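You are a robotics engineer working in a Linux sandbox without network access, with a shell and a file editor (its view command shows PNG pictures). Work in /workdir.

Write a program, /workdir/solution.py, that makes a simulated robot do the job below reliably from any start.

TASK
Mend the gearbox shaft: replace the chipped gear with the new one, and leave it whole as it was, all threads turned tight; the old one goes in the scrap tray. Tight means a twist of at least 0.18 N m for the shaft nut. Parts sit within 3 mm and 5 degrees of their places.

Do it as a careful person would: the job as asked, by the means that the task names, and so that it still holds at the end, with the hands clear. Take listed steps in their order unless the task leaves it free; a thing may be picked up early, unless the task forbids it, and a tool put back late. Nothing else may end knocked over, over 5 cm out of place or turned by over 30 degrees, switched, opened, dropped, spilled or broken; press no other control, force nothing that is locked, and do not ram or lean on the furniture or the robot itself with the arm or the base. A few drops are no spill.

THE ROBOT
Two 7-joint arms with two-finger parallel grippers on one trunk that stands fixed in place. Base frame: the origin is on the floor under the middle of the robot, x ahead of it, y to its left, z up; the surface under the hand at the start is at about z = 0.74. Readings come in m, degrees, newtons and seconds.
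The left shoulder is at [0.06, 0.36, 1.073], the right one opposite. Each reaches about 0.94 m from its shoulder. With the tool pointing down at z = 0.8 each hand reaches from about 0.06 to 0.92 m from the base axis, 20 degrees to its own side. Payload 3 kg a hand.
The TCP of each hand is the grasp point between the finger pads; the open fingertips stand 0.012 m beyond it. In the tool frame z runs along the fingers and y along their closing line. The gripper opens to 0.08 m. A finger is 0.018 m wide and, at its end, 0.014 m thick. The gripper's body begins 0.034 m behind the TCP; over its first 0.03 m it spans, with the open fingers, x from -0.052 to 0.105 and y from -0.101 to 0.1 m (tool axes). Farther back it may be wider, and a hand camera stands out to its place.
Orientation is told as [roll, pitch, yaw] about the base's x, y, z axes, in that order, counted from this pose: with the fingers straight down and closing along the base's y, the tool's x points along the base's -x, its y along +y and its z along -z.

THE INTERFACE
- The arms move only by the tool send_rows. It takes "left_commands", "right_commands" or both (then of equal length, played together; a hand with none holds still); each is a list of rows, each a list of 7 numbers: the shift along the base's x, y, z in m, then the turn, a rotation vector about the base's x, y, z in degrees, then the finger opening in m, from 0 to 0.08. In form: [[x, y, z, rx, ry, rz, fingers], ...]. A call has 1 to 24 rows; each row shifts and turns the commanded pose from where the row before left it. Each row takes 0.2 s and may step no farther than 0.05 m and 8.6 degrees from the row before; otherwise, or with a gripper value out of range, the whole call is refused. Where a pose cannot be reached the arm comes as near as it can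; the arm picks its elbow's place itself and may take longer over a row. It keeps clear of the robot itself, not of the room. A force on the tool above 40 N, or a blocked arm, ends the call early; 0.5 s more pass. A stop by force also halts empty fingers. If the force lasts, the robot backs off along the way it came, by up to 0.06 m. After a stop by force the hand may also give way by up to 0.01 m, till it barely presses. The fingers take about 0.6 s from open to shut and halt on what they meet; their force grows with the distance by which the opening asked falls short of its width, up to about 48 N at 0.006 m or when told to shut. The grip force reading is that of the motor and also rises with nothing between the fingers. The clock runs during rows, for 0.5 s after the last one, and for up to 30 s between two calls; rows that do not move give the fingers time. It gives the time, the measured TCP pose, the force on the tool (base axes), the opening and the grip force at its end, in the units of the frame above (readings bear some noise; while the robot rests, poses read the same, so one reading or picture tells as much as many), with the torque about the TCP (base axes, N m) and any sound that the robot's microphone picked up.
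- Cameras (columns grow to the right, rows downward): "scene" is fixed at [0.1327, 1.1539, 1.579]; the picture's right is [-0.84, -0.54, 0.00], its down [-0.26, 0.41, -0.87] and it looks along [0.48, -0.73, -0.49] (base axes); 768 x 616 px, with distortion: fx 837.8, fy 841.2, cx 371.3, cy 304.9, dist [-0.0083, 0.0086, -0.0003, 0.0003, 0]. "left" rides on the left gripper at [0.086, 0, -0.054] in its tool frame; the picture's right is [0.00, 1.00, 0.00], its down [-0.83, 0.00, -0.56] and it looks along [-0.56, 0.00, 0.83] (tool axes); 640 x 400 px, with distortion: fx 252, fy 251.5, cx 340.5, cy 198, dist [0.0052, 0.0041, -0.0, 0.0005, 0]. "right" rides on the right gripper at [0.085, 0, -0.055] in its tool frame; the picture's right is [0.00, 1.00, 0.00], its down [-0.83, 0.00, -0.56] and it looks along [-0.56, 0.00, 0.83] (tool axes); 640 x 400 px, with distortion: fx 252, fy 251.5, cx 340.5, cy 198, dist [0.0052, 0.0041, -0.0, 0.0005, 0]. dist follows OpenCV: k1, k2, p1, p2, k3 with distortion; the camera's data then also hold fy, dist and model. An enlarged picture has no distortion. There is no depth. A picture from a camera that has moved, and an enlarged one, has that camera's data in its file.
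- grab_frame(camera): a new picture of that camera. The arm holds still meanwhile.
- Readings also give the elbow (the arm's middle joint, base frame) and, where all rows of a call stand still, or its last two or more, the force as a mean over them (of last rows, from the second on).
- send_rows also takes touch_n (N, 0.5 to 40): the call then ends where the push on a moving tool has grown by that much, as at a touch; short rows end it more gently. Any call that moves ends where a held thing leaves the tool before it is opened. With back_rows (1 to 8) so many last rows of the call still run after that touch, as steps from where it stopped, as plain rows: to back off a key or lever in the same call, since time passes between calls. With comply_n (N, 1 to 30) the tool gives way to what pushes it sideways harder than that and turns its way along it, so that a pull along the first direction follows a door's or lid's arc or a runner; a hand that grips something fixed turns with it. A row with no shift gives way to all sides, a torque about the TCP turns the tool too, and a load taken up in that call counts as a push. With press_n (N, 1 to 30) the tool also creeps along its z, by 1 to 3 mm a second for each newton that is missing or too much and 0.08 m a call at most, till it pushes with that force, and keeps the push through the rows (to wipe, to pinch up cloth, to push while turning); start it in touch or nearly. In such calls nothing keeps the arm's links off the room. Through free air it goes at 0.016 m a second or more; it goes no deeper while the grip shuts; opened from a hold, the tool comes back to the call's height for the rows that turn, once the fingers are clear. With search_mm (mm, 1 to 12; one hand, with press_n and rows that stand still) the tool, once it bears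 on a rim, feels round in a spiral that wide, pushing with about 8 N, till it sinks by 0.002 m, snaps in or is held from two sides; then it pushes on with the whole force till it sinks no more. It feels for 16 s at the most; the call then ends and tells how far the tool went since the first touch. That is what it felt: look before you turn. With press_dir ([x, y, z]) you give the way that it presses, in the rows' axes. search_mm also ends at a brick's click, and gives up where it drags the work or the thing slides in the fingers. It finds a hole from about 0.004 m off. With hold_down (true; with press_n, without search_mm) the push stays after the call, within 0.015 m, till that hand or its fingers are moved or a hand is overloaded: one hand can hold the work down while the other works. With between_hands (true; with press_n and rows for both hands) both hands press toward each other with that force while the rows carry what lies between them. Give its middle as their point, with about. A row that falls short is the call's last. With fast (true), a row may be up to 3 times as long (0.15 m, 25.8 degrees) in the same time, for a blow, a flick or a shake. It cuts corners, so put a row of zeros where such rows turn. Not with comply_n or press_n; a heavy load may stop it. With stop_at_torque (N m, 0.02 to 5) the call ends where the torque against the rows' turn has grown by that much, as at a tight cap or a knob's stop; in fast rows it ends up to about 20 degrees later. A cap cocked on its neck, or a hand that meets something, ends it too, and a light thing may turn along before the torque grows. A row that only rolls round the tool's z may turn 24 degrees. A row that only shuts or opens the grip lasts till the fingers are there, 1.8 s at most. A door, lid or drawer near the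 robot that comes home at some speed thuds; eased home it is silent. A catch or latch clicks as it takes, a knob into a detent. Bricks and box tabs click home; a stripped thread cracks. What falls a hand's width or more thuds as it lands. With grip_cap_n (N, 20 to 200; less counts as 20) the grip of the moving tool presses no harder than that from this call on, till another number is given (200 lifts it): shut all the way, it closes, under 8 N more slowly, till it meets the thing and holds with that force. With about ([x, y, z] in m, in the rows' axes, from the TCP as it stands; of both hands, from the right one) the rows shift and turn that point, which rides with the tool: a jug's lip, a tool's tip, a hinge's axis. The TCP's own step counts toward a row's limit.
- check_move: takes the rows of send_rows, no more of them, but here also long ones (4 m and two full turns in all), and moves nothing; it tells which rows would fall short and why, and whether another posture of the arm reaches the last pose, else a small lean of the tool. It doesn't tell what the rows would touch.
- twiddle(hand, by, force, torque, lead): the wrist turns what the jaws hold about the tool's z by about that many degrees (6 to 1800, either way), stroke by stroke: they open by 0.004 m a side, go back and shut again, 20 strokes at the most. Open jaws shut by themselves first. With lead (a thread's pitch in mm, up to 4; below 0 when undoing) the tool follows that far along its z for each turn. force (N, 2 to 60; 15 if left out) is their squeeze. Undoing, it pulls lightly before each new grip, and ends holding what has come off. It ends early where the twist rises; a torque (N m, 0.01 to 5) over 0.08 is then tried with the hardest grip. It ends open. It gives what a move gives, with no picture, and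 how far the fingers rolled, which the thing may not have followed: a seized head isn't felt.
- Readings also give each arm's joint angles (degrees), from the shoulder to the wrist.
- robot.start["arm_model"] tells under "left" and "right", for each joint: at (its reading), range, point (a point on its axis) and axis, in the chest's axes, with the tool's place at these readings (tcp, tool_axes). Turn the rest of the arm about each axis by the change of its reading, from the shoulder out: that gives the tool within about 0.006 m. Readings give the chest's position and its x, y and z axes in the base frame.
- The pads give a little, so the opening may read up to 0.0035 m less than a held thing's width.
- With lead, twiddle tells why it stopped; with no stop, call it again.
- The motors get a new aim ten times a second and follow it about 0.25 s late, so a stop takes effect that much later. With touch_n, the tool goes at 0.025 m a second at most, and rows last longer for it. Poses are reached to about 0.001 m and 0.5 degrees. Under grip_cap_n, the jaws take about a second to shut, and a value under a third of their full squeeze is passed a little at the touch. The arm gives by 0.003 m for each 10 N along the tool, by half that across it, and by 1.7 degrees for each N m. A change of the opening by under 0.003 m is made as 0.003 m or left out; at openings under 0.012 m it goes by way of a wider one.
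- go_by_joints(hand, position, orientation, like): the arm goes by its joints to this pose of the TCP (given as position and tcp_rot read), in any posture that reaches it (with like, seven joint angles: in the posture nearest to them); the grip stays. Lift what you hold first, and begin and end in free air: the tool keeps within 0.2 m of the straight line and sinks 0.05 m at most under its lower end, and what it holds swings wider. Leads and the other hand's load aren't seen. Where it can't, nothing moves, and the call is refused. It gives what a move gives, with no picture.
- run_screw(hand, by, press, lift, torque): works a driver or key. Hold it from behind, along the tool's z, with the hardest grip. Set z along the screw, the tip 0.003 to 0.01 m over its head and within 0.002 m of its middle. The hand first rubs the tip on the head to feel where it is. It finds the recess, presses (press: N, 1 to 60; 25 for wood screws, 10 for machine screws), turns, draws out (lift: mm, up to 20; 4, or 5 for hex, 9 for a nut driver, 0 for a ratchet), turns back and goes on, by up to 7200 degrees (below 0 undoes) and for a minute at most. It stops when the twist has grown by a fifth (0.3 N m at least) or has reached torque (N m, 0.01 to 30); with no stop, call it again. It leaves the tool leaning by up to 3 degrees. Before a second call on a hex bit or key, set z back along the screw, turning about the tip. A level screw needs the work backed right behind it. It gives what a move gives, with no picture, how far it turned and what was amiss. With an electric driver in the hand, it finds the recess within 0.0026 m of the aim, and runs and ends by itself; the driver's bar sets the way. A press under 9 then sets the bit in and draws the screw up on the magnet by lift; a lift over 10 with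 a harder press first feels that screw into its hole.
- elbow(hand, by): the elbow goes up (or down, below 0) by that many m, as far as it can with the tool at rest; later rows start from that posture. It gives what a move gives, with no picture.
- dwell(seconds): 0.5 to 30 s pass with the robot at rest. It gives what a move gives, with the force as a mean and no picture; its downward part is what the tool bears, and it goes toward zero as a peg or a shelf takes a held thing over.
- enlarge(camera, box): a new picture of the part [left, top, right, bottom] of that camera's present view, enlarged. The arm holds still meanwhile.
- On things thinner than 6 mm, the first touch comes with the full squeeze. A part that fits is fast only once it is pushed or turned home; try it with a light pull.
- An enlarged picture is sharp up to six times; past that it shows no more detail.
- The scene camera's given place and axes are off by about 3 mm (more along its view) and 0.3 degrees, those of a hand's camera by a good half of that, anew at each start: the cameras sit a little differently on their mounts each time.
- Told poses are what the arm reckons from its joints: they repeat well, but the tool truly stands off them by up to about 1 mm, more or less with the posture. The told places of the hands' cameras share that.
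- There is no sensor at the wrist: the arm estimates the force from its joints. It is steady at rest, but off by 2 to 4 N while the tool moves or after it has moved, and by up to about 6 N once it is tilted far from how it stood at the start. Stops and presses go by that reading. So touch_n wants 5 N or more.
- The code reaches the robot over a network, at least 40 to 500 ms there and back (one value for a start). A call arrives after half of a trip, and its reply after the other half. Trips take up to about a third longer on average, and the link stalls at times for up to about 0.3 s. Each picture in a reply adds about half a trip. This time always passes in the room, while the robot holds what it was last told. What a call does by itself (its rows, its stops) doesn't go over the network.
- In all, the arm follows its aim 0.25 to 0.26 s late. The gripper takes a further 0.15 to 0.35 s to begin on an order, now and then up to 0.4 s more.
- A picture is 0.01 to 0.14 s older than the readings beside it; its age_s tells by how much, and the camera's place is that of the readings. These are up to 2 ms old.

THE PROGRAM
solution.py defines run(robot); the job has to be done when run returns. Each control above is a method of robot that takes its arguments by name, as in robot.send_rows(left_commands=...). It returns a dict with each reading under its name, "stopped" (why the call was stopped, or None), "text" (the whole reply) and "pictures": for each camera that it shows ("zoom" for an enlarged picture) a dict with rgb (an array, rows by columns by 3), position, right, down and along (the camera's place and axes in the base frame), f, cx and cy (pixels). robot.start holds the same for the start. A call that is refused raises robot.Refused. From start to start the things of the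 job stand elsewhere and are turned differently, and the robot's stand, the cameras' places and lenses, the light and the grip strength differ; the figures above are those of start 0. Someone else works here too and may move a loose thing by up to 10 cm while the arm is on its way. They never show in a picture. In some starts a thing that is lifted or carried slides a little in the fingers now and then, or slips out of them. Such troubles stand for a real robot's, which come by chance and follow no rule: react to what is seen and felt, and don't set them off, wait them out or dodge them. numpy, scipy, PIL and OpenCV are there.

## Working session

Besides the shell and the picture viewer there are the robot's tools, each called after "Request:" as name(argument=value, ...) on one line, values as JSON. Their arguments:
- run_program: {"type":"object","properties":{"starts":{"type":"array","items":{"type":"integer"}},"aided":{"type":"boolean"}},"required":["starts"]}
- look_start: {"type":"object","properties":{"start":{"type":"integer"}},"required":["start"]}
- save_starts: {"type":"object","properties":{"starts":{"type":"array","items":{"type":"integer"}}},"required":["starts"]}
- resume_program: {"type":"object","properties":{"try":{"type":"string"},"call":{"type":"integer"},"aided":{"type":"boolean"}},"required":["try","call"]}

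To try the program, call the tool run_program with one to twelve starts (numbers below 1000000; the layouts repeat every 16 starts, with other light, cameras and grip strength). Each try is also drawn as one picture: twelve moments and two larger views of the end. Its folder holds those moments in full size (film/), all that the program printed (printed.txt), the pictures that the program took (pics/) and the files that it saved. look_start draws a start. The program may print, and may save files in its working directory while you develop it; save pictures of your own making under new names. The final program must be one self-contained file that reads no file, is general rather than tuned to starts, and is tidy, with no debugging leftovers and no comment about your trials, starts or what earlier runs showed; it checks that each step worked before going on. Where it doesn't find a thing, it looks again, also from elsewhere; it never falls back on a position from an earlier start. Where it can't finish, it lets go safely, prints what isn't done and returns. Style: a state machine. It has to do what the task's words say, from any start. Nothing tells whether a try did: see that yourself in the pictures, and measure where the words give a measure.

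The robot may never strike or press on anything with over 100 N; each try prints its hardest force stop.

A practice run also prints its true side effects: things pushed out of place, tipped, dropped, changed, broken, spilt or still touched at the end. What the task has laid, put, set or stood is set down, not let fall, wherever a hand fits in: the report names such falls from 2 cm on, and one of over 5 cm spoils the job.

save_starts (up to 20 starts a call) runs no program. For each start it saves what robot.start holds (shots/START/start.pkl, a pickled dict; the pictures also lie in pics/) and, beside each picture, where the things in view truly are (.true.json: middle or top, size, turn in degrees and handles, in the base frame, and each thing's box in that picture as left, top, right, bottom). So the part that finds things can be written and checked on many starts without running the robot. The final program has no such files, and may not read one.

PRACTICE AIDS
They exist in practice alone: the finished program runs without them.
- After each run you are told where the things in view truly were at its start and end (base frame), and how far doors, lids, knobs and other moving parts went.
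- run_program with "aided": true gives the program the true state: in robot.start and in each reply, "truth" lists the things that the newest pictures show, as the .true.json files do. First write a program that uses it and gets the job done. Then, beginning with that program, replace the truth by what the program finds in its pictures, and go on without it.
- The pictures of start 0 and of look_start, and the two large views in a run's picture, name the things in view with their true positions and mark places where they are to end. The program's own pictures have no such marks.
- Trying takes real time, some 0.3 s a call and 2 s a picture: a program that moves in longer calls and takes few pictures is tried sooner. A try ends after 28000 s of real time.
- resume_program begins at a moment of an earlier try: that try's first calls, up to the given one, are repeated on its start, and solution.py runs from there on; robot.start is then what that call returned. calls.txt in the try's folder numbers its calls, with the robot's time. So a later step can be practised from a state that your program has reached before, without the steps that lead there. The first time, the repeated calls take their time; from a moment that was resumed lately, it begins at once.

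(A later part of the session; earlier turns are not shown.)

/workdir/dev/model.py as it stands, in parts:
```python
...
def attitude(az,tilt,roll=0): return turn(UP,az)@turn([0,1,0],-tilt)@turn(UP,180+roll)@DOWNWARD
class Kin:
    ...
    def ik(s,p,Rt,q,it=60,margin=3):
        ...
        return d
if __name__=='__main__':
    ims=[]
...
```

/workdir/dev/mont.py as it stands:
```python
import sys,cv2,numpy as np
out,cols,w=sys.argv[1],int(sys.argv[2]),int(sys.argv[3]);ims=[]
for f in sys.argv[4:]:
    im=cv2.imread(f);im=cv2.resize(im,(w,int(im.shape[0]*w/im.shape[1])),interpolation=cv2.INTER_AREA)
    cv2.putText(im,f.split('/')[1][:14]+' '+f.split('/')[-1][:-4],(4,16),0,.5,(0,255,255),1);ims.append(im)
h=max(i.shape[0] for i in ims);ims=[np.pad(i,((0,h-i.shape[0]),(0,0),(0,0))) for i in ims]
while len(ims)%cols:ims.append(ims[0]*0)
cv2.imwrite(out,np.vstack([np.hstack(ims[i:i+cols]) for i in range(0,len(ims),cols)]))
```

View /workdir/v/a.png

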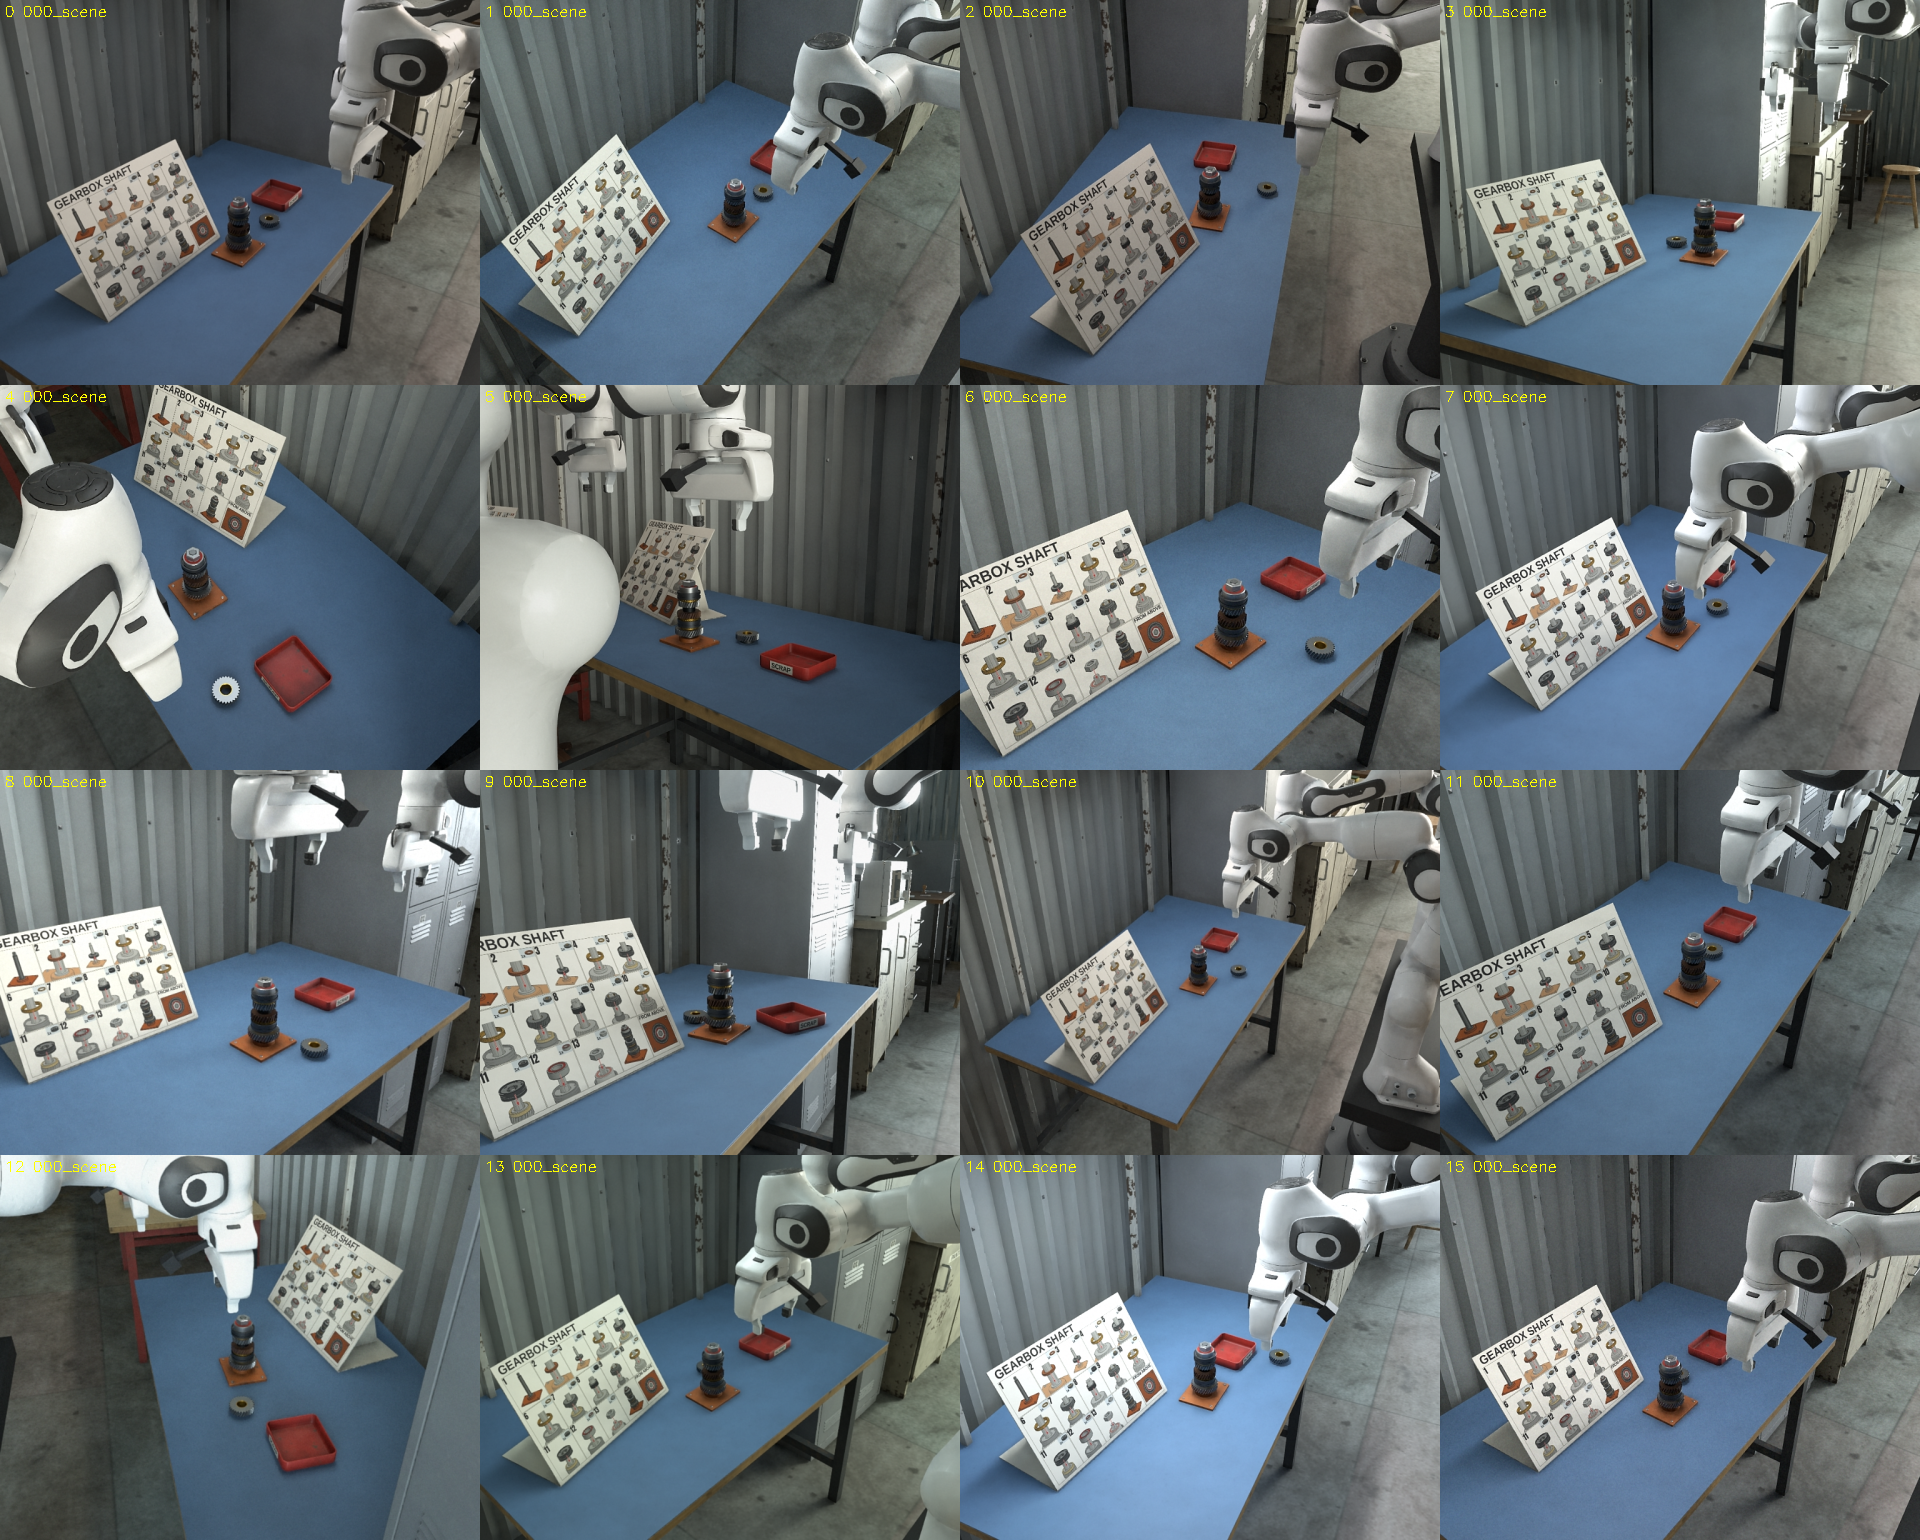

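View /workdir/v/b.png

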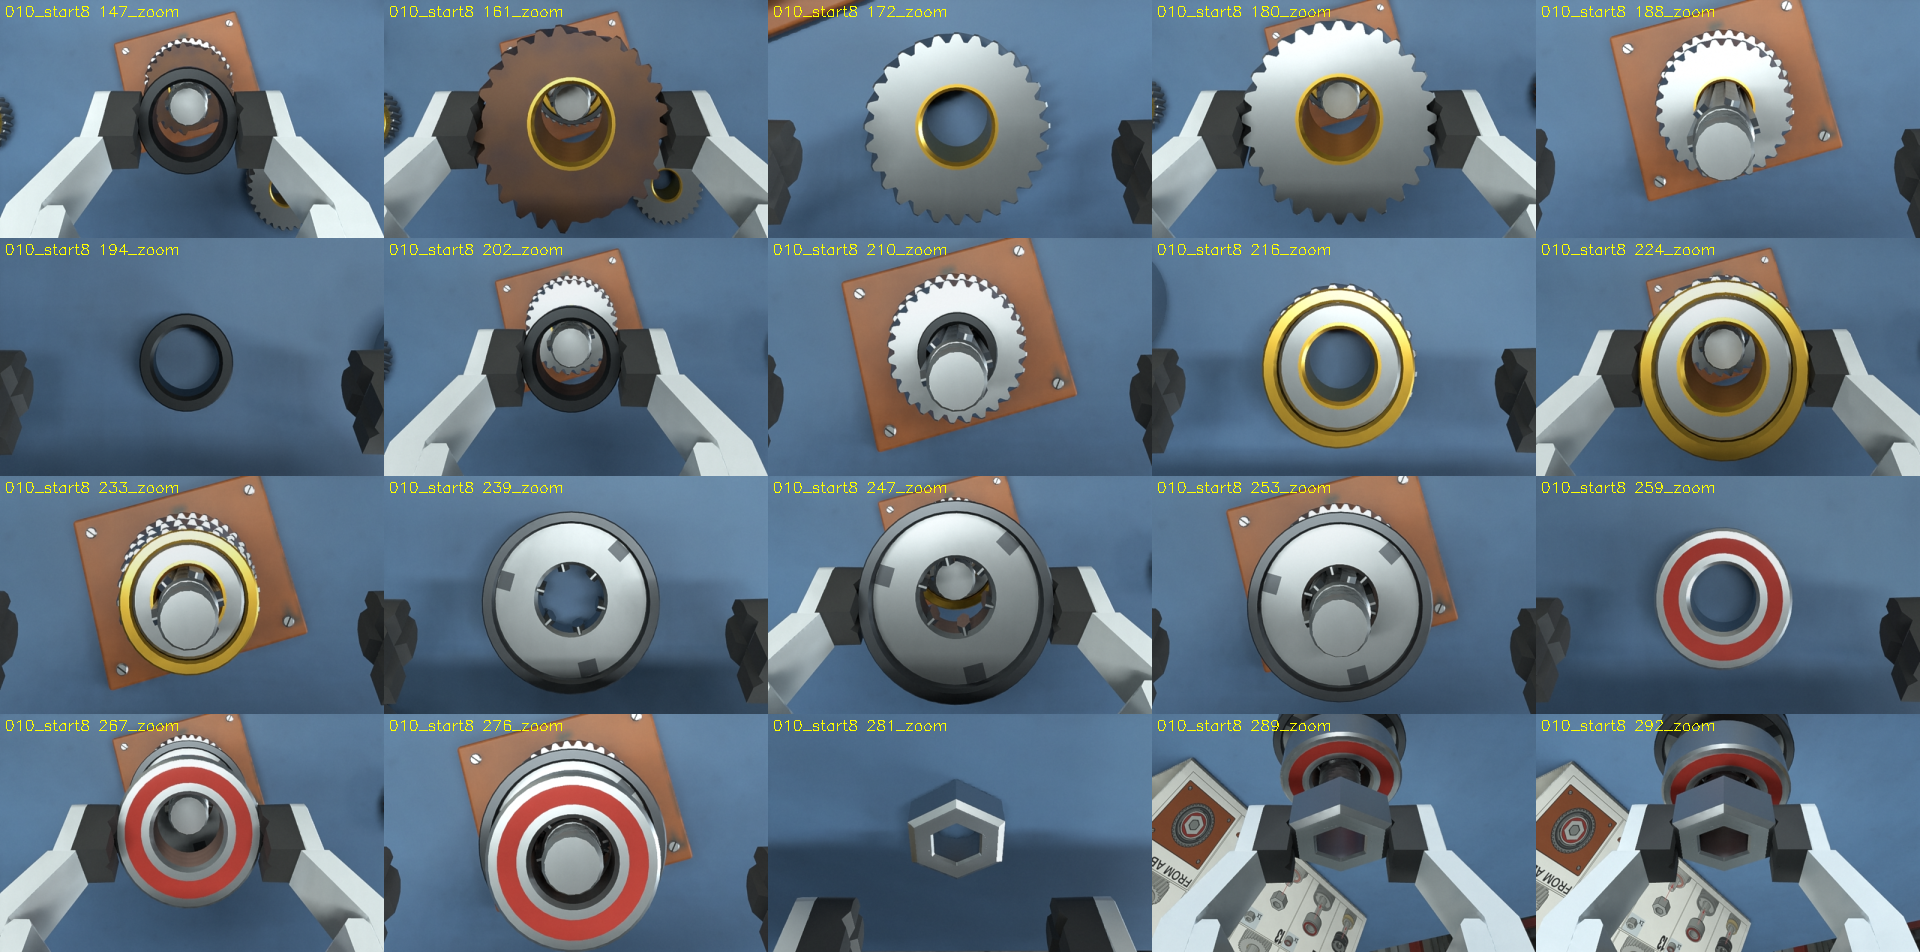

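```bash
cd /workdir; cat > /tmp/t1.py <<'E'
import sys,time;sys.path.insert(0,'dev')
from model import *
np.set_printoptions(precision=3,suppress=True,linewidth=200)
st=pickle.load(open('shots/8/start.pkl','rb'))
k=Kin(st,'left');print(k.lo,k.hi,k.at);print(k.pt);print(k.ax)
kr=Kin(st,'right');print(kr.lo,kr.hi)
for tilt in (0,10,15,20,25,30,35,40,45):
  for roll,q7 in((0,-180),):
    rr=np.arange(.5,.95,.005);P=np.c_[.06+rr,rr*0+.36,rr*0+.7615];R=np.tile(attitude(0,tilt,roll),(len(rr),1,1))
    t=time.time();q,e=k.ik(P,R,np.tile([0,45,0,90,0,30,q7],(len(rr),1)),margin=1);ok=e<3e-4
    print(tilt,rr[ok].min().round(3),rr[ok].max().round(3),q[ok][0],q[ok][-1],round(time.time()-t,2))
E
python /tmp/t1.py; grep -o '^\[[0-9.]*\] [a-z ]* p\[[^]]*\]\|q\[[^]]*\]' runs/010_start8/printed.txt | paste - - | sed -n 1,32p; grep -h -o "out of reach[^']*" runs/*/printed.txt | sort | uniq -c | head -5;  grep -h "out of reach" runs/*/printed.txt | grep -o 'q\[[^]]*\]' | head
```

```text
[-164.  -99. -164.    6. -164.  -33. -209.] [164.  99. 164. 174. 164. 179. 119.] [  0.25  -8.2    2.69 110.15   0.38  77.96   2.85]
[[0.06  0.36  1.073]
 [0.06  0.36  1.073]
 [0.015 0.36  1.386]
 [0.096 0.356 1.398]
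 [0.489 0.336 1.399]
 [0.489 0.336 1.399]
 [0.577 0.332 1.292]]
[[ 0.     0.    -1.   ]
 [ 0.004  1.     0.   ]
 [ 0.143 -0.001 -0.99 ]
 [ 0.051  0.999  0.007]
 [-0.977  0.048  0.207]
 [ 0.049  0.999  0.   ]
 [-0.002 -0.     1.   ]]
[-164.  -99. -164.    6. -164.  -33. -209.] [164.  99. 164. 174. 164. 179. 119.]
0 0.5 0.795 [  -0.006   28.253    0.     134.988    0.003   16.768 -180.006] [  -0.003   76.674    0.003   39.774   -0.002   63.561 -180.004] 0.05
10 0.5 0.825 [  -0.009   28.518    0.003  140.523    0.005    0.969 -180.007] [  -0.003   77.036    0.003   41.894   -0.001   51.08  -180.004] 0.05
15 0.5 0.84 [  -0.012   29.436    0.004  142.705    0.004   -7.131 -180.008] [  -0.003   78.724    0.003   40.48    -0.001   45.806 -180.004] 0.05
20 0.5 0.855 [  -0.014   30.892    0.006  144.448    0.003  -15.33  -180.008] [  -0.003   81.968    0.004   36.375   -0.001   41.667 -180.004] 0.05
25 0.5 0.865 [  -0.015   32.87     0.006  145.721    0.002  -23.581 -180.007] [  -0.003   82.491    0.005   37.538   -0.001   34.981 -180.004] 0.05
30 0.5 0.87 [  -0.015   35.336    0.006  146.497    0.     -31.824 -180.007] [  -0.004   81.027    0.005   42.637   -0.001   26.346 -180.005] 0.05
35 0.565 0.88 [  -0.014   40.704    0.006  135.837    0.     -31.531 -180.006] [  -0.004   84.586    0.006   38.465   -0.001   21.959 -180.005] 0.05
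40 0.62 0.885 [  -0.022   46.129    0.018  125.941    0.011  -32.    -180.021] [  -0.004   86.302    0.007   37.918   -0.002   15.79  -180.006] 0.05
45 0.675 0.885 [  -0.021   52.192    0.019  114.881    0.011  -32.    -180.023] [  -0.005   86.074    0.008   41.195   -0.002    7.741 -180.006] 0.05
[179.1] over spacer p[0.7655 0.1707 0.9504]	q[  14.   31.   -2.  114.  -12.  -10. -168.]
[180.3] joints p[0.7668 0.171  0.9402]	q[  16.   32.   -3.  113.  -12.  -11. -168.]
[185.0] down p[0.7663 0.1707 0.8404]	q[  19.   46.   -7.  109.  -12.  -20. -166.]
[186.4] grip p[0.7662 0.1707 0.8404]	q[  19.   46.   -7.  109.  -12.  -20. -166.]
[190.9] up p[0.7662 0.1709 0.9317]	q[  16.   34.   -5.  113.  -16.  -12. -164.]
[194.6]  p[0.7766 0.5384 0.9496]	q[ -14.   32.   -4.  111.  -20.   -9. -160.]
[196.7]  p[0.7764 0.5386 0.7664]	q[  -6.   58.  -13.  100.  -17.  -24. -156.]
[199.1] set p[0.7769 0.5389 0.7566]	q[  -8.   59.   -9.   99.  -12.  -24. -163.]
[200.8] grip p[0.7769 0.539  0.7566]	q[  -8.   59.   -9.   99.  -12.  -24. -163.]
[202.9]  p[0.7762 0.5387 0.9491]	q[ -15.   32.   -3.  111.  -23.   -9. -159.]
[206.2] over chipped p[0.7652 0.1712 0.9496]	q[  15.   31.   -5.  112.  -29.   -9. -152.]
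[207.7] joints p[0.7665 0.1718 0.9402]	q[  16.   32.   -2.  113.   -9.  -11. -171.]
[213.1] down p[0.7665 0.1711 0.8225]	q[  19.   48.   -6.  108.  -10.  -21. -168.]
[215.1] grip p[0.7665 0.1711 0.8227]	q[  19.   48.   -6.  108.  -10.  -21. -168.]
[220.4] up p[0.7656 0.171  0.9376]	q[  16.   33.   -4.  113.  -15.  -11. -166.]
[222.9]  p[ 0.6865 -0.0176  0.9507]	q[  31.   31.   -3.  113.  -19.  -10. -162.]
[224.8]  p[ 0.6862 -0.0182  0.7718]	q[  38.   56.  -12.  102.  -16.  -24. -158.]
[227.1] set p[ 0.687  -0.0183  0.7613]	q[  38.   58.  -12.  101.  -16.  -25. -158.]
[228.4] grip p[ 0.6866 -0.0177  0.7616]	q[  38.   58.  -12.  101.  -16.  -25. -158.]
[230.4]  p[ 0.6862 -0.0169  0.9505]	q[  30.   31.   -4.  112.  -27.  -10. -155.]
[232.1] over new p[0.6623 0.1198 0.9506]	q[  26.   20.  -10.  129.  -31.  -12. -152.]
[233.3] joints p[0.6637 0.1183 0.94  ]	q[  26.   22.  -10.  128.  -30.  -12. -151.]
[234.9]  p[0.6638 0.1182 0.8   ]	q[  36.   44.  -20.  122.  -23.  -28. -151.]
[237.7]  p[0.6633 0.1191 0.7619]	q[  36.   51.  -20.  119.  -21.  -31. -151.]
[239.6] grip p[0.6629 0.1186 0.7617]	q[  36.   51.  -20.  119.  -21.  -31. -151.]
[241.7]  p[0.6636 0.1183 0.9505]	q[  24.   21.   -9.  128.  -35.  -11. -148.]
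[243.1] joints p[0.7662 0.1707 0.9501]	q[  14.   30.    1.  112.   -5.   -4. -176.]
[244.0]  p[0.766  0.1714 0.9319]	q[  14.   32.    0.  112.   -5.   -6. -176.]
[249.9] insert p[0.7668 0.171  0.8591]	q[  15.   42.   -1.  109.   -6.  -12. -174.]
[253.6] insert p[0.7664 0.1709 0.8233]	q[  16.   47.   -2.  107.   -7.  -15. -173.]
[255.1] grip p[0.7666 0.1709 0.8234]	q[  16.   47.   -2.  107.   -7.  -15. -173.]
[257.9]  p[0.7661 0.1706 0.9241]	q[  14.   33.   -0.  112.  -10.   -6. -170.]
      1 out of reach, approached as far as the arm can: row 6 (row 6: joint 6 at its end
      1 out of reach, approached as far as the arm can: row 7 (row 7: joint 6 at its end
q[  -0.   58.    0.  105.   -0.  -33. -180.]
q[   2.   59.   -3.  104.   -2.  -33. -176.]
```

Request:
save_starts(starts=[16,17,18,19,20,21,22,25,28,29,30,1003,50009,777778])

```text
shots/16: start.pkl, pics/000_scene.true.json, pics/000_right.true.json, pics/000_left.true.json
shots/17: start.pkl, pics/000_scene.true.json, pics/000_right.true.json, pics/000_left.true.json
shots/18: start.pkl, pics/000_scene.true.json, pics/000_right.true.json, pics/000_left.true.json
shots/19: start.pkl, pics/000_scene.true.json, pics/000_right.true.json, pics/000_left.true.json
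shots/20: start.pkl, pics/000_scene.true.json, pics/000_right.true.json, pics/000_left.true.json
shots/21: start.pkl, pics/000_scene.true.json, pics/000_right.true.json, pics/000_left.true.json
shots/22: start.pkl, pics/000_scene.true.json, pics/000_right.true.json, pics/000_left.true.json
shots/25: start.pkl, pics/000_scene.true.json, pics/000_right.true.json, pics/000_left.true.json
shots/28: start.pkl, pics/000_scene.true.json, pics/000_right.true.json, pics/000_left.true.json
shots/29: start.pkl, pics/000_scene.true.json, pics/000_right.true.json, pics/000_left.true.json
shots/30: start.pkl, pics/000_scene.true.json, pics/000_right.true.json, pics/000_left.true.json
shots/1003: start.pkl, pics/000_scene.true.json, pics/000_right.true.json, pics/000_left.true.json
shots/50009: start.pkl, pics/000_scene.true.json, pics/000_right.true.json, pics/000_left.true.json
shots/777778: start.pkl, pics/000_scene.true.json, pics/000_right.true.json, pics/000_left.true.json
```

```bash
cd /workdir; cat > /tmp/t2.py <<'E'
import json,os,pickle,numpy as np
for n in sorted(map(int,os.listdir('shots')),key=lambda n:(n%16,n)):
    T={}
    for c in('scene','left','right'):
        for t in json.load(open(f'shots/{n}/pics/000_{c}.true.json'))['things']:
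            if 'centre' in t:T[t['name']]=t
    st=pickle.load(open(f'shots/{n}/start.pkl','rb'))
    print(n%16,n,[(T[k]['centre'],T[k]['yaw']) if k in T else None for k in('shaft nut','new gear','scrap tray')],st['chest position'],np.round(st['pictures']['scene']['position'],2))
print({k:(v if k!='rgb' else v.shape) for k,v in st['pictures']['left'].items()})
E
python /tmp/t2.py; python dev/mont.py v/a.png 4 480 $(for i in 16 17 18 19 20 21 22 25 28 29 30 1003 50009 777778 2 6; do echo shots/$i/pics/000_left.png; done)
```

```text
0 0 [([0.77, 0.17, 0.895], -90.0), ([0.766, 0.011, 0.751], -121.0), ([0.82, -0.13, 0.755], -90.0)] [0.0, -0.0001, 1.0729] [0.13 1.15 1.58]
0 16 [([0.77, 0.17, 0.895], -90.0), ([0.766, 0.011, 0.751], -121.0), None] [-0.0001, -0.0001, 1.0731] [-0.14 -1.26  1.31]
1 1 [([0.77, 0.17, 0.895], -90.0), ([0.767, 0.023, 0.751], -68.0), ([0.82, -0.13, 0.755], -90.0)] [0.0001, -0.0, 1.0731] [0.2  1.02 1.86]
1 17 [([0.77, 0.17, 0.895], -90.0), ([0.767, 0.023, 0.751], -68.0), ([0.82, -0.13, 0.755], -90.0)] [-0.0002, -0.0, 1.0729] [-0.15  0.8   1.75]
2 2 [([0.77, 0.17, 0.895], -90.0), ([0.628, 0.014, 0.751], -79.0), None] [-0.0001, -0.0001, 1.0732] [0.52 1.32 1.67]
2 18 [([0.77, 0.17, 0.895], -90.0), ([0.628, 0.014, 0.751], -79.0), ([0.82, -0.13, 0.755], -90.0)] [0.0, -0.0001, 1.0729] [-0.2  -0.22  1.79]
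2 777778 [([0.77, 0.17, 0.895], -90.0), ([0.628, 0.014, 0.751], -79.0), None] [-0.0001, -0.0001, 1.0731] [0.52 1.15 1.11]
3 3 [([0.77, 0.17, 0.895], -90.0), ([0.875, 0.119, 0.751], -6.0), ([0.82, -0.13, 0.755], -90.0)] [0.0001, -0.0002, 1.073] [0.31 1.45 1.24]
3 19 [([0.77, 0.17, 0.895], -90.0), ([0.875, 0.119, 0.751], -6.0), ([0.82, -0.13, 0.755], -90.0)] [-0.0001, -0.0, 1.073] [0.49 0.88 1.61]
4 4 [([0.77, 0.17, 0.895], -90.0), ([0.68, -0.079, 0.751], -157.0), None] [-0.0001, 0.0001, 1.0729] [ 0.49 -0.37  1.66]
4 20 [([0.77, 0.17, 0.895], -90.0), ([0.68, -0.079, 0.751], -157.0), ([0.82, -0.13, 0.755], -90.0)] [0.0001, -0.0001, 1.0731] [ 0.44 -1.18  1.88]
5 5 [([0.77, 0.17, 0.895], -90.0), ([0.882, 0.073, 0.751], -108.0), None] [-0.0, 0.0001, 1.073] [-0.09 -0.78  1.16]
5 21 [([0.77, 0.17, 0.895], -90.0), ([0.882, 0.073, 0.751], -108.0), None] [-0.0, -0.0001, 1.0732] [0.31 0.96 1.46]
6 6 [([0.77, 0.17, 0.895], -90.0), ([0.621, 0.06, 0.751], -43.0), None] [-0.0002, -0.0, 1.073] [0.22 0.86 1.46]
6 22 [([0.77, 0.17, 0.895], -90.0), ([0.621, 0.06, 0.751], -43.0), ([0.82, -0.13, 0.755], -90.0)] [-0.0003, 0.0002, 1.073] [-0.05 -1.3   1.23]
7 7 [([0.77, 0.17, 0.895], -90.0), ([0.714, 0.027, 0.751], 102.0), ([0.82, -0.13, 0.755], -90.0)] [-0.0, 0.0, 1.0731] [0.22 1.09 1.65]
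8 8 [([0.77, 0.17, 0.895], -90.0), ([0.667, 0.117, 0.751], -2.0), ([0.82, -0.13, 0.755], -90.0)] [-0.0001, -0.0001, 1.0731] [0.16 0.83 1.28]
9 9 [([0.77, -0.03, 0.895], -90.0), ([0.858, -0.064, 0.751], -120.0), ([0.655, -0.175, 0.755], -115.0)] [-0.0001, 0.0, 1.073] [0.26 0.87 1.12]
9 25 [([0.77, -0.03, 0.895], -90.0), ([0.858, -0.064, 0.751], -120.0), None] [-0.0001, -0.0001, 1.0729] [0.4  0.92 1.15]
9 50009 [([0.77, -0.03, 0.895], -90.0), ([0.858, -0.064, 0.751], -120.0), ([0.655, -0.175, 0.755], -115.0)] [-0.0, -0.0001, 1.0731] [0.43 0.72 1.56]
10 10 [([0.77, 0.17, 0.895], -90.0), ([0.665, 0.041, 0.751], -10.0), None] [0.0, 0.0002, 1.073] [0.08 1.59 1.87]
11 11 [([0.77, 0.17, 0.895], -90.0), ([0.8, 0.017, 0.751], 116.0), ([0.82, -0.13, 0.755], -90.0)] [-0.0, 0.0001, 1.0731] [0.31 0.95 1.51]
11 1003 [([0.77, 0.17, 0.895], -90.0), ([0.8, 0.017, 0.751], 116.0), None] [-0.0, 0.0002, 1.073] [0.36 1.14 1.13]
12 12 [([0.77, 0.17, 0.895], -90.0), ([0.727, 0.014, 0.751], -82.0), ([0.82, -0.13, 0.755], -90.0)] [0.0, -0.0001, 1.073] [ 0.48 -0.9   1.56]
12 28 [([0.77, 0.17, 0.895], -90.0), ([0.727, 0.014, 0.751], -82.0), ([0.82, -0.13, 0.755], -90.0)] [0.0, 0.0003, 1.0728] [ 0.63 -0.41  1.65]
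13 13 [([0.77, 0.17, 0.895], -90.0), ([0.864, 0.095, 0.751], 8.0), ([0.82, -0.13, 0.755], -90.0)] [0.0, 0.0001, 1.073] [-0.03  1.05  1.61]
13 29 [([0.77, 0.17, 0.895], -90.0), ([0.864, 0.095, 0.751], 8.0), None] [0.0001, 0.0, 1.0732] [0.3  0.83 1.5 ]
14 14 [([0.82, 0.12, 0.895], -90.0), ([0.682, -0.118, 0.751], 41.0), None] [0.0001, 0.0, 1.0729] [0.37 1.16 1.64]
14 30 [([0.82, 0.12, 0.895], -90.0), ([0.682, -0.118, 0.751], 41.0), None] [0.0, 0.0001, 1.0729] [-0.   -0.86  1.15]
15 15 [([0.77, 0.17, 0.895], -90.0), ([0.825, 0.054, 0.751], -41.0), None] [-0.0002, -0.0, 1.0728] [0.13 1.04 1.65]
{'position': array([0.373 , 0.3168, 1.1782]), 'right': array([-6.e-04,  1.e+00, -5.e-04]), 'down': array([8.266e-01, 7.000e-04, 5.626e-01]), 'along': array([ 5.626e-01, -1.000e-04, -8.267e-01]), 'f': 252.0, 'cx': 340.5, 'cy': 198.0, 'fy': 251.5, 'dist': array([ 0.0052,  0.0041, -0.    ,  0.0005,  0.    ]), 'model': 'radial', 'age_s': 0.019, 'rgb': (400, 640, 3)}
```

View /workdir/v/a.png

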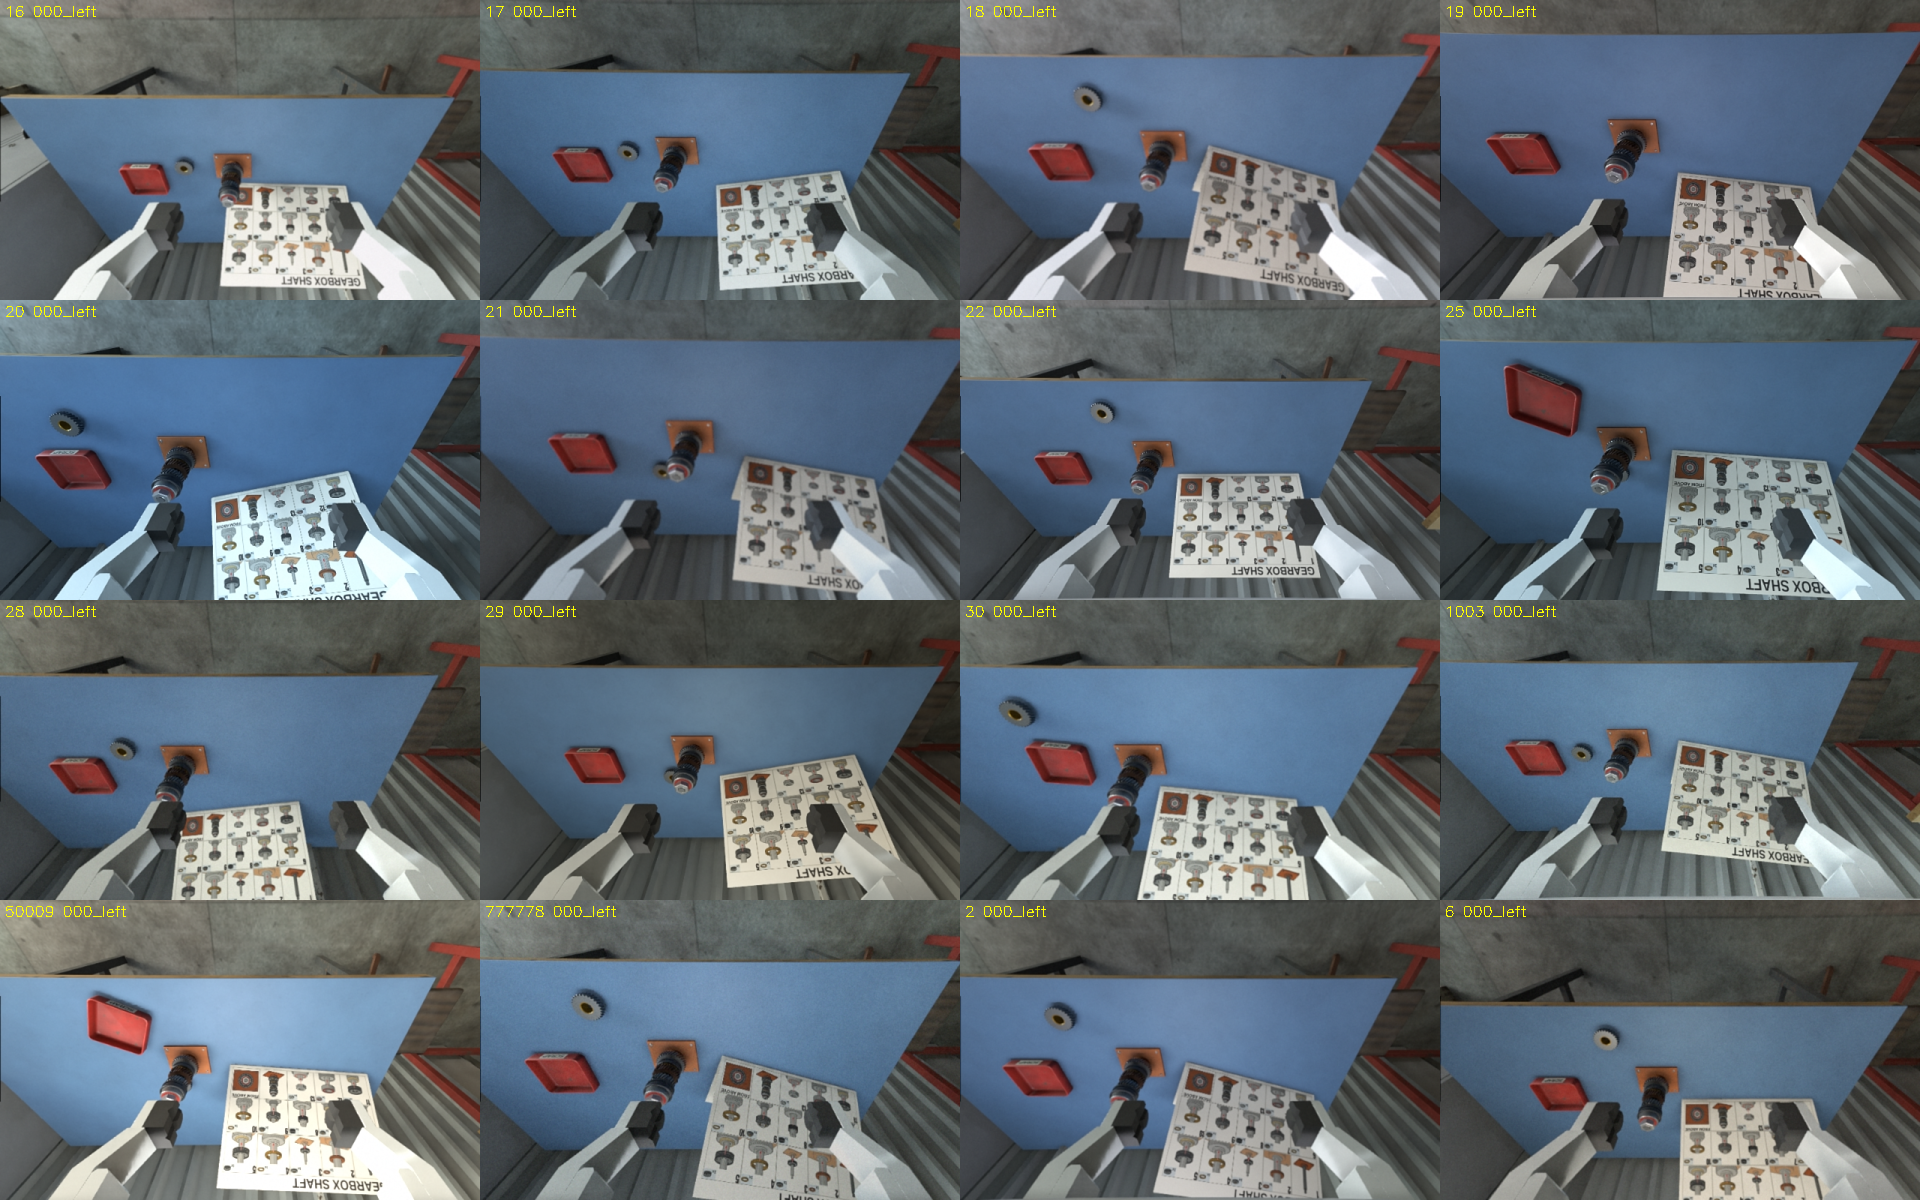

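```bash
cd /workdir; mkdir -p src; cat > src/10_base.py <<'E'
"""Replace the chipped gear on the gearbox shaft.

The nut and the parts above the chipped gear are taken off and set down on the table, the chipped
gear goes into the scrap tray, and the stack is built up again on the new gear. Job is the state
machine; the classes before it see (View, Table), plan (Kinematics) and move (Arm).
Lengths are in metres, angles in degrees, places in the base frame.
"""
from dataclasses import dataclass

import cv2
import numpy as np
from scipy import ndimage, optimize
from scipy.spatial.transform import Rotation

TABLE = 0.74
UP = np.array([0.0, 0.0, 1.0])
FINGERS_DOWN = np.diag([-1.0, 1.0, -1.0])


# ---------------------------------------------------------------------------------- geometry

def norm(v):
    return np.linalg.norm(v, axis=-1)


def wrap(angle, period=360.0):
    return (angle + period / 2) % period - period / 2


def turn(axis, angle):
    """Rotation matrix (or a stack of them) about a unit axis."""
    return Rotation.from_rotvec(np.multiply.outer(np.radians(angle), axis)).as_matrix()


def heading(azimuth):
    """Level unit vector (or a stack of them)."""
    a = np.radians(azimuth)
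    return np.stack([np.cos(a), np.sin(a), np.zeros_like(a)], -1)


def bearing_of(v):
    return np.degrees(np.arctan2(v[..., 1], v[..., 0]))


def at_height(p, z):
    return np.array([p[0], p[1], z])


def attitude(azimuth, tilt):
    """Tool axes: the fingers lean from straight down toward the azimuth, the camera on top."""
    return turn(UP, azimuth) @ turn([0, 1, 0], -np.asarray(tilt)) @ turn(UP, 180) @ FINGERS_DOWN


E
cat > src/20_view.py <<'E'
# ------------------------------------------------------------------------------------ seeing

class View:
    """A picture with its camera."""

    def __init__(self, picture, shift=0.0):
        self.rgb = picture["rgb"].astype(np.float32)
        self.size = np.array(self.rgb.shape[1::-1])
        self.eye = np.array(picture["position"]) + shift
        self.axes = np.array([picture["right"], picture["down"], picture["along"]]).T
        self.focus = np.array([picture["f"], picture.get("fy", picture["f"])])
        self.middle = np.array([picture["cx"], picture["cy"]])
        self.bend = picture.get("dist", (0.0, 0.0))[:2]

    def project(self, points):
        local = (points - self.eye) @ self.axes
        flat = local[..., :2] / np.maximum(local[..., 2:], 1e-3)
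        r2 = np.minimum((flat ** 2).sum(-1, keepdims=True), 4.0)
        return self.middle + self.focus * flat * (1 + self.bend[0] * r2 + self.bend[1] * r2 ** 2)

    def sample(self, points):
        """Colours at a grid of points, and which of the points are in the picture."""
        pixels = self.project(points).astype(np.float32)
        seen = ((pixels >= 1) & (pixels <= self.size - 2)).all(-1)
        return cv2.remap(self.rgb, pixels, None, cv2.INTER_LINEAR, borderMode=cv2.BORDER_REPLICATE), seen


def grid(low, high, step, z):
    """Points of a level plane; x runs along the first index, y along the second."""
    x, y = np.meshgrid(np.arange(low[0], high[0], step), np.arange(low[1], high[1], step), indexing="ij")
    return np.stack([x, y, np.full_like(x, z)], -1)


def chroma(rgb):
    return (rgb + 3) / (rgb.sum(-1, keepdims=True) + 9)


E
cat > dev/common.py <<'E'
import glob,json,pickle,os,sys,re
def load(upto=99):
    g={}
    exec(compile(''.join(open(f).read() for f in sorted(glob.glob('/workdir/src/*.py')) if int(os.path.basename(f)[:2])<=upto),'sol','exec'),sys.modules['__main__'].__dict__)
import numpy as np,cv2
np.set_printoptions(precision=4,suppress=True,linewidth=200)
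def pic(f):
    f=f.replace('.png','')
    d=json.load(open(f+'.json'));d['rgb']=cv2.imread(f+'.png')[...,::-1];return d
def start(n): return pickle.load(open(f'/workdir/shots/{n}/start.pkl','rb'))
def sheet(ims,cols,out='v/a.png',labels=None):
    ims=[np.ascontiguousarray(np.clip(i,0,255).astype(np.uint8)) for i in ims]
    ims=[np.ascontiguousarray(np.dstack([i]*3)) if i.ndim==2 else i for i in ims]
    if labels:
        for i,l in zip(ims,labels):cv2.putText(i,str(l),(3,14),0,.45,(255,255,0),1)
    h=max(i.shape[0] for i in ims);w=max(i.shape[1] for i in ims);ims=[np.pad(i,((0,h-i.shape[0]+2),(0,w-i.shape[1]+2),(0,0))) for i in ims]
    while len(ims)%cols:ims.append(ims[0]*0)
    cv2.imwrite(out,np.vstack([np.hstack(ims[i:i+cols]) for i in range(0,len(ims),cols)])[...,::-1])
E
cat > /tmp/t3.py <<'E'
import sys;sys.path.insert(0,'dev')
from common import *;load()
ims=[]
G=grid((.45,-.6),(1.2,1.0),.0033,TABLE)
for n in range(16):
    st=start(n);c,s=View(st['pictures']['left']).sample(G);c=c*s[...,None]
    for x in(.6,.7,.8,.9):c[int((x-.45)/.0033),::4]=255
    for y in np.arange(-.4,1,.2):c[::4,int((y+.6)/.0033)]=255
    for sy in(.36,-.36):
        c[np.abs(norm(G[...,:2]-[.06,sy])-.66)<.001]=(0,255,0)
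    ims.append(c[::-1,::-1])
sheet(ims,4,labels=range(16))
G=grid((.6,-.3),(.9,.6),.01,TABLE)
for n in sorted(map(int,os.listdir('shots'))):
    st=start(n);o=[]
    for cam in('scene','left','right'):
        c,s=View(st['pictures'][cam]).sample(G);c=c[s];ch=chroma(c);b=ch[:,2]-ch[:,0];m=b>.08
        o.append((np.median(c[m],0).astype(int),np.percentile(b[m],[5,50,95]).round(2)))
    if n%3==0:print(n,*[x for p in o for x in p])
E
python /tmp/t3.py
```

```text
0 [ 71  93 120] [0.15 0.16 0.17] [ 65  87 118] [0.17 0.19 0.2 ] [ 68  92 124] [0.17 0.19 0.2 ]
3 [ 98 131 159] [0.14 0.15 0.17] [ 92 125 154] [0.14 0.16 0.17] [100 135 166] [0.14 0.16 0.17]
6 [ 95 126 157] [0.14 0.16 0.17] [ 88 113 137] [0.12 0.14 0.16] [ 93 123 152] [0.14 0.16 0.17]
numpy/_core/fromnumeric.py:3860: RuntimeWarning: Mean of empty slice.
  return _methods._mean(a, axis=axis, dtype=dtype,
numpy/_core/_methods.py:136: RuntimeWarning: invalid value encountered in divide
  ret = um.true_divide(
/tmp/t3.py:18: RuntimeWarning: invalid value encountered in cast
  o.append((np.median(c[m],0).astype(int),np.percentile(b[m],[5,50,95]).round(2)))
Traceback (most recent call last):
  File "/tmp/t3.py", line 18, in <module>
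    o.append((np.median(c[m],0).astype(int),np.percentile(b[m],[5,50,95]).round(2)))
                                            ~~~~~~~~~~~~~^^^^^^^^^^^^^^^^
IndexError: index -1 is out of bounds for axis 0 with size 0
```

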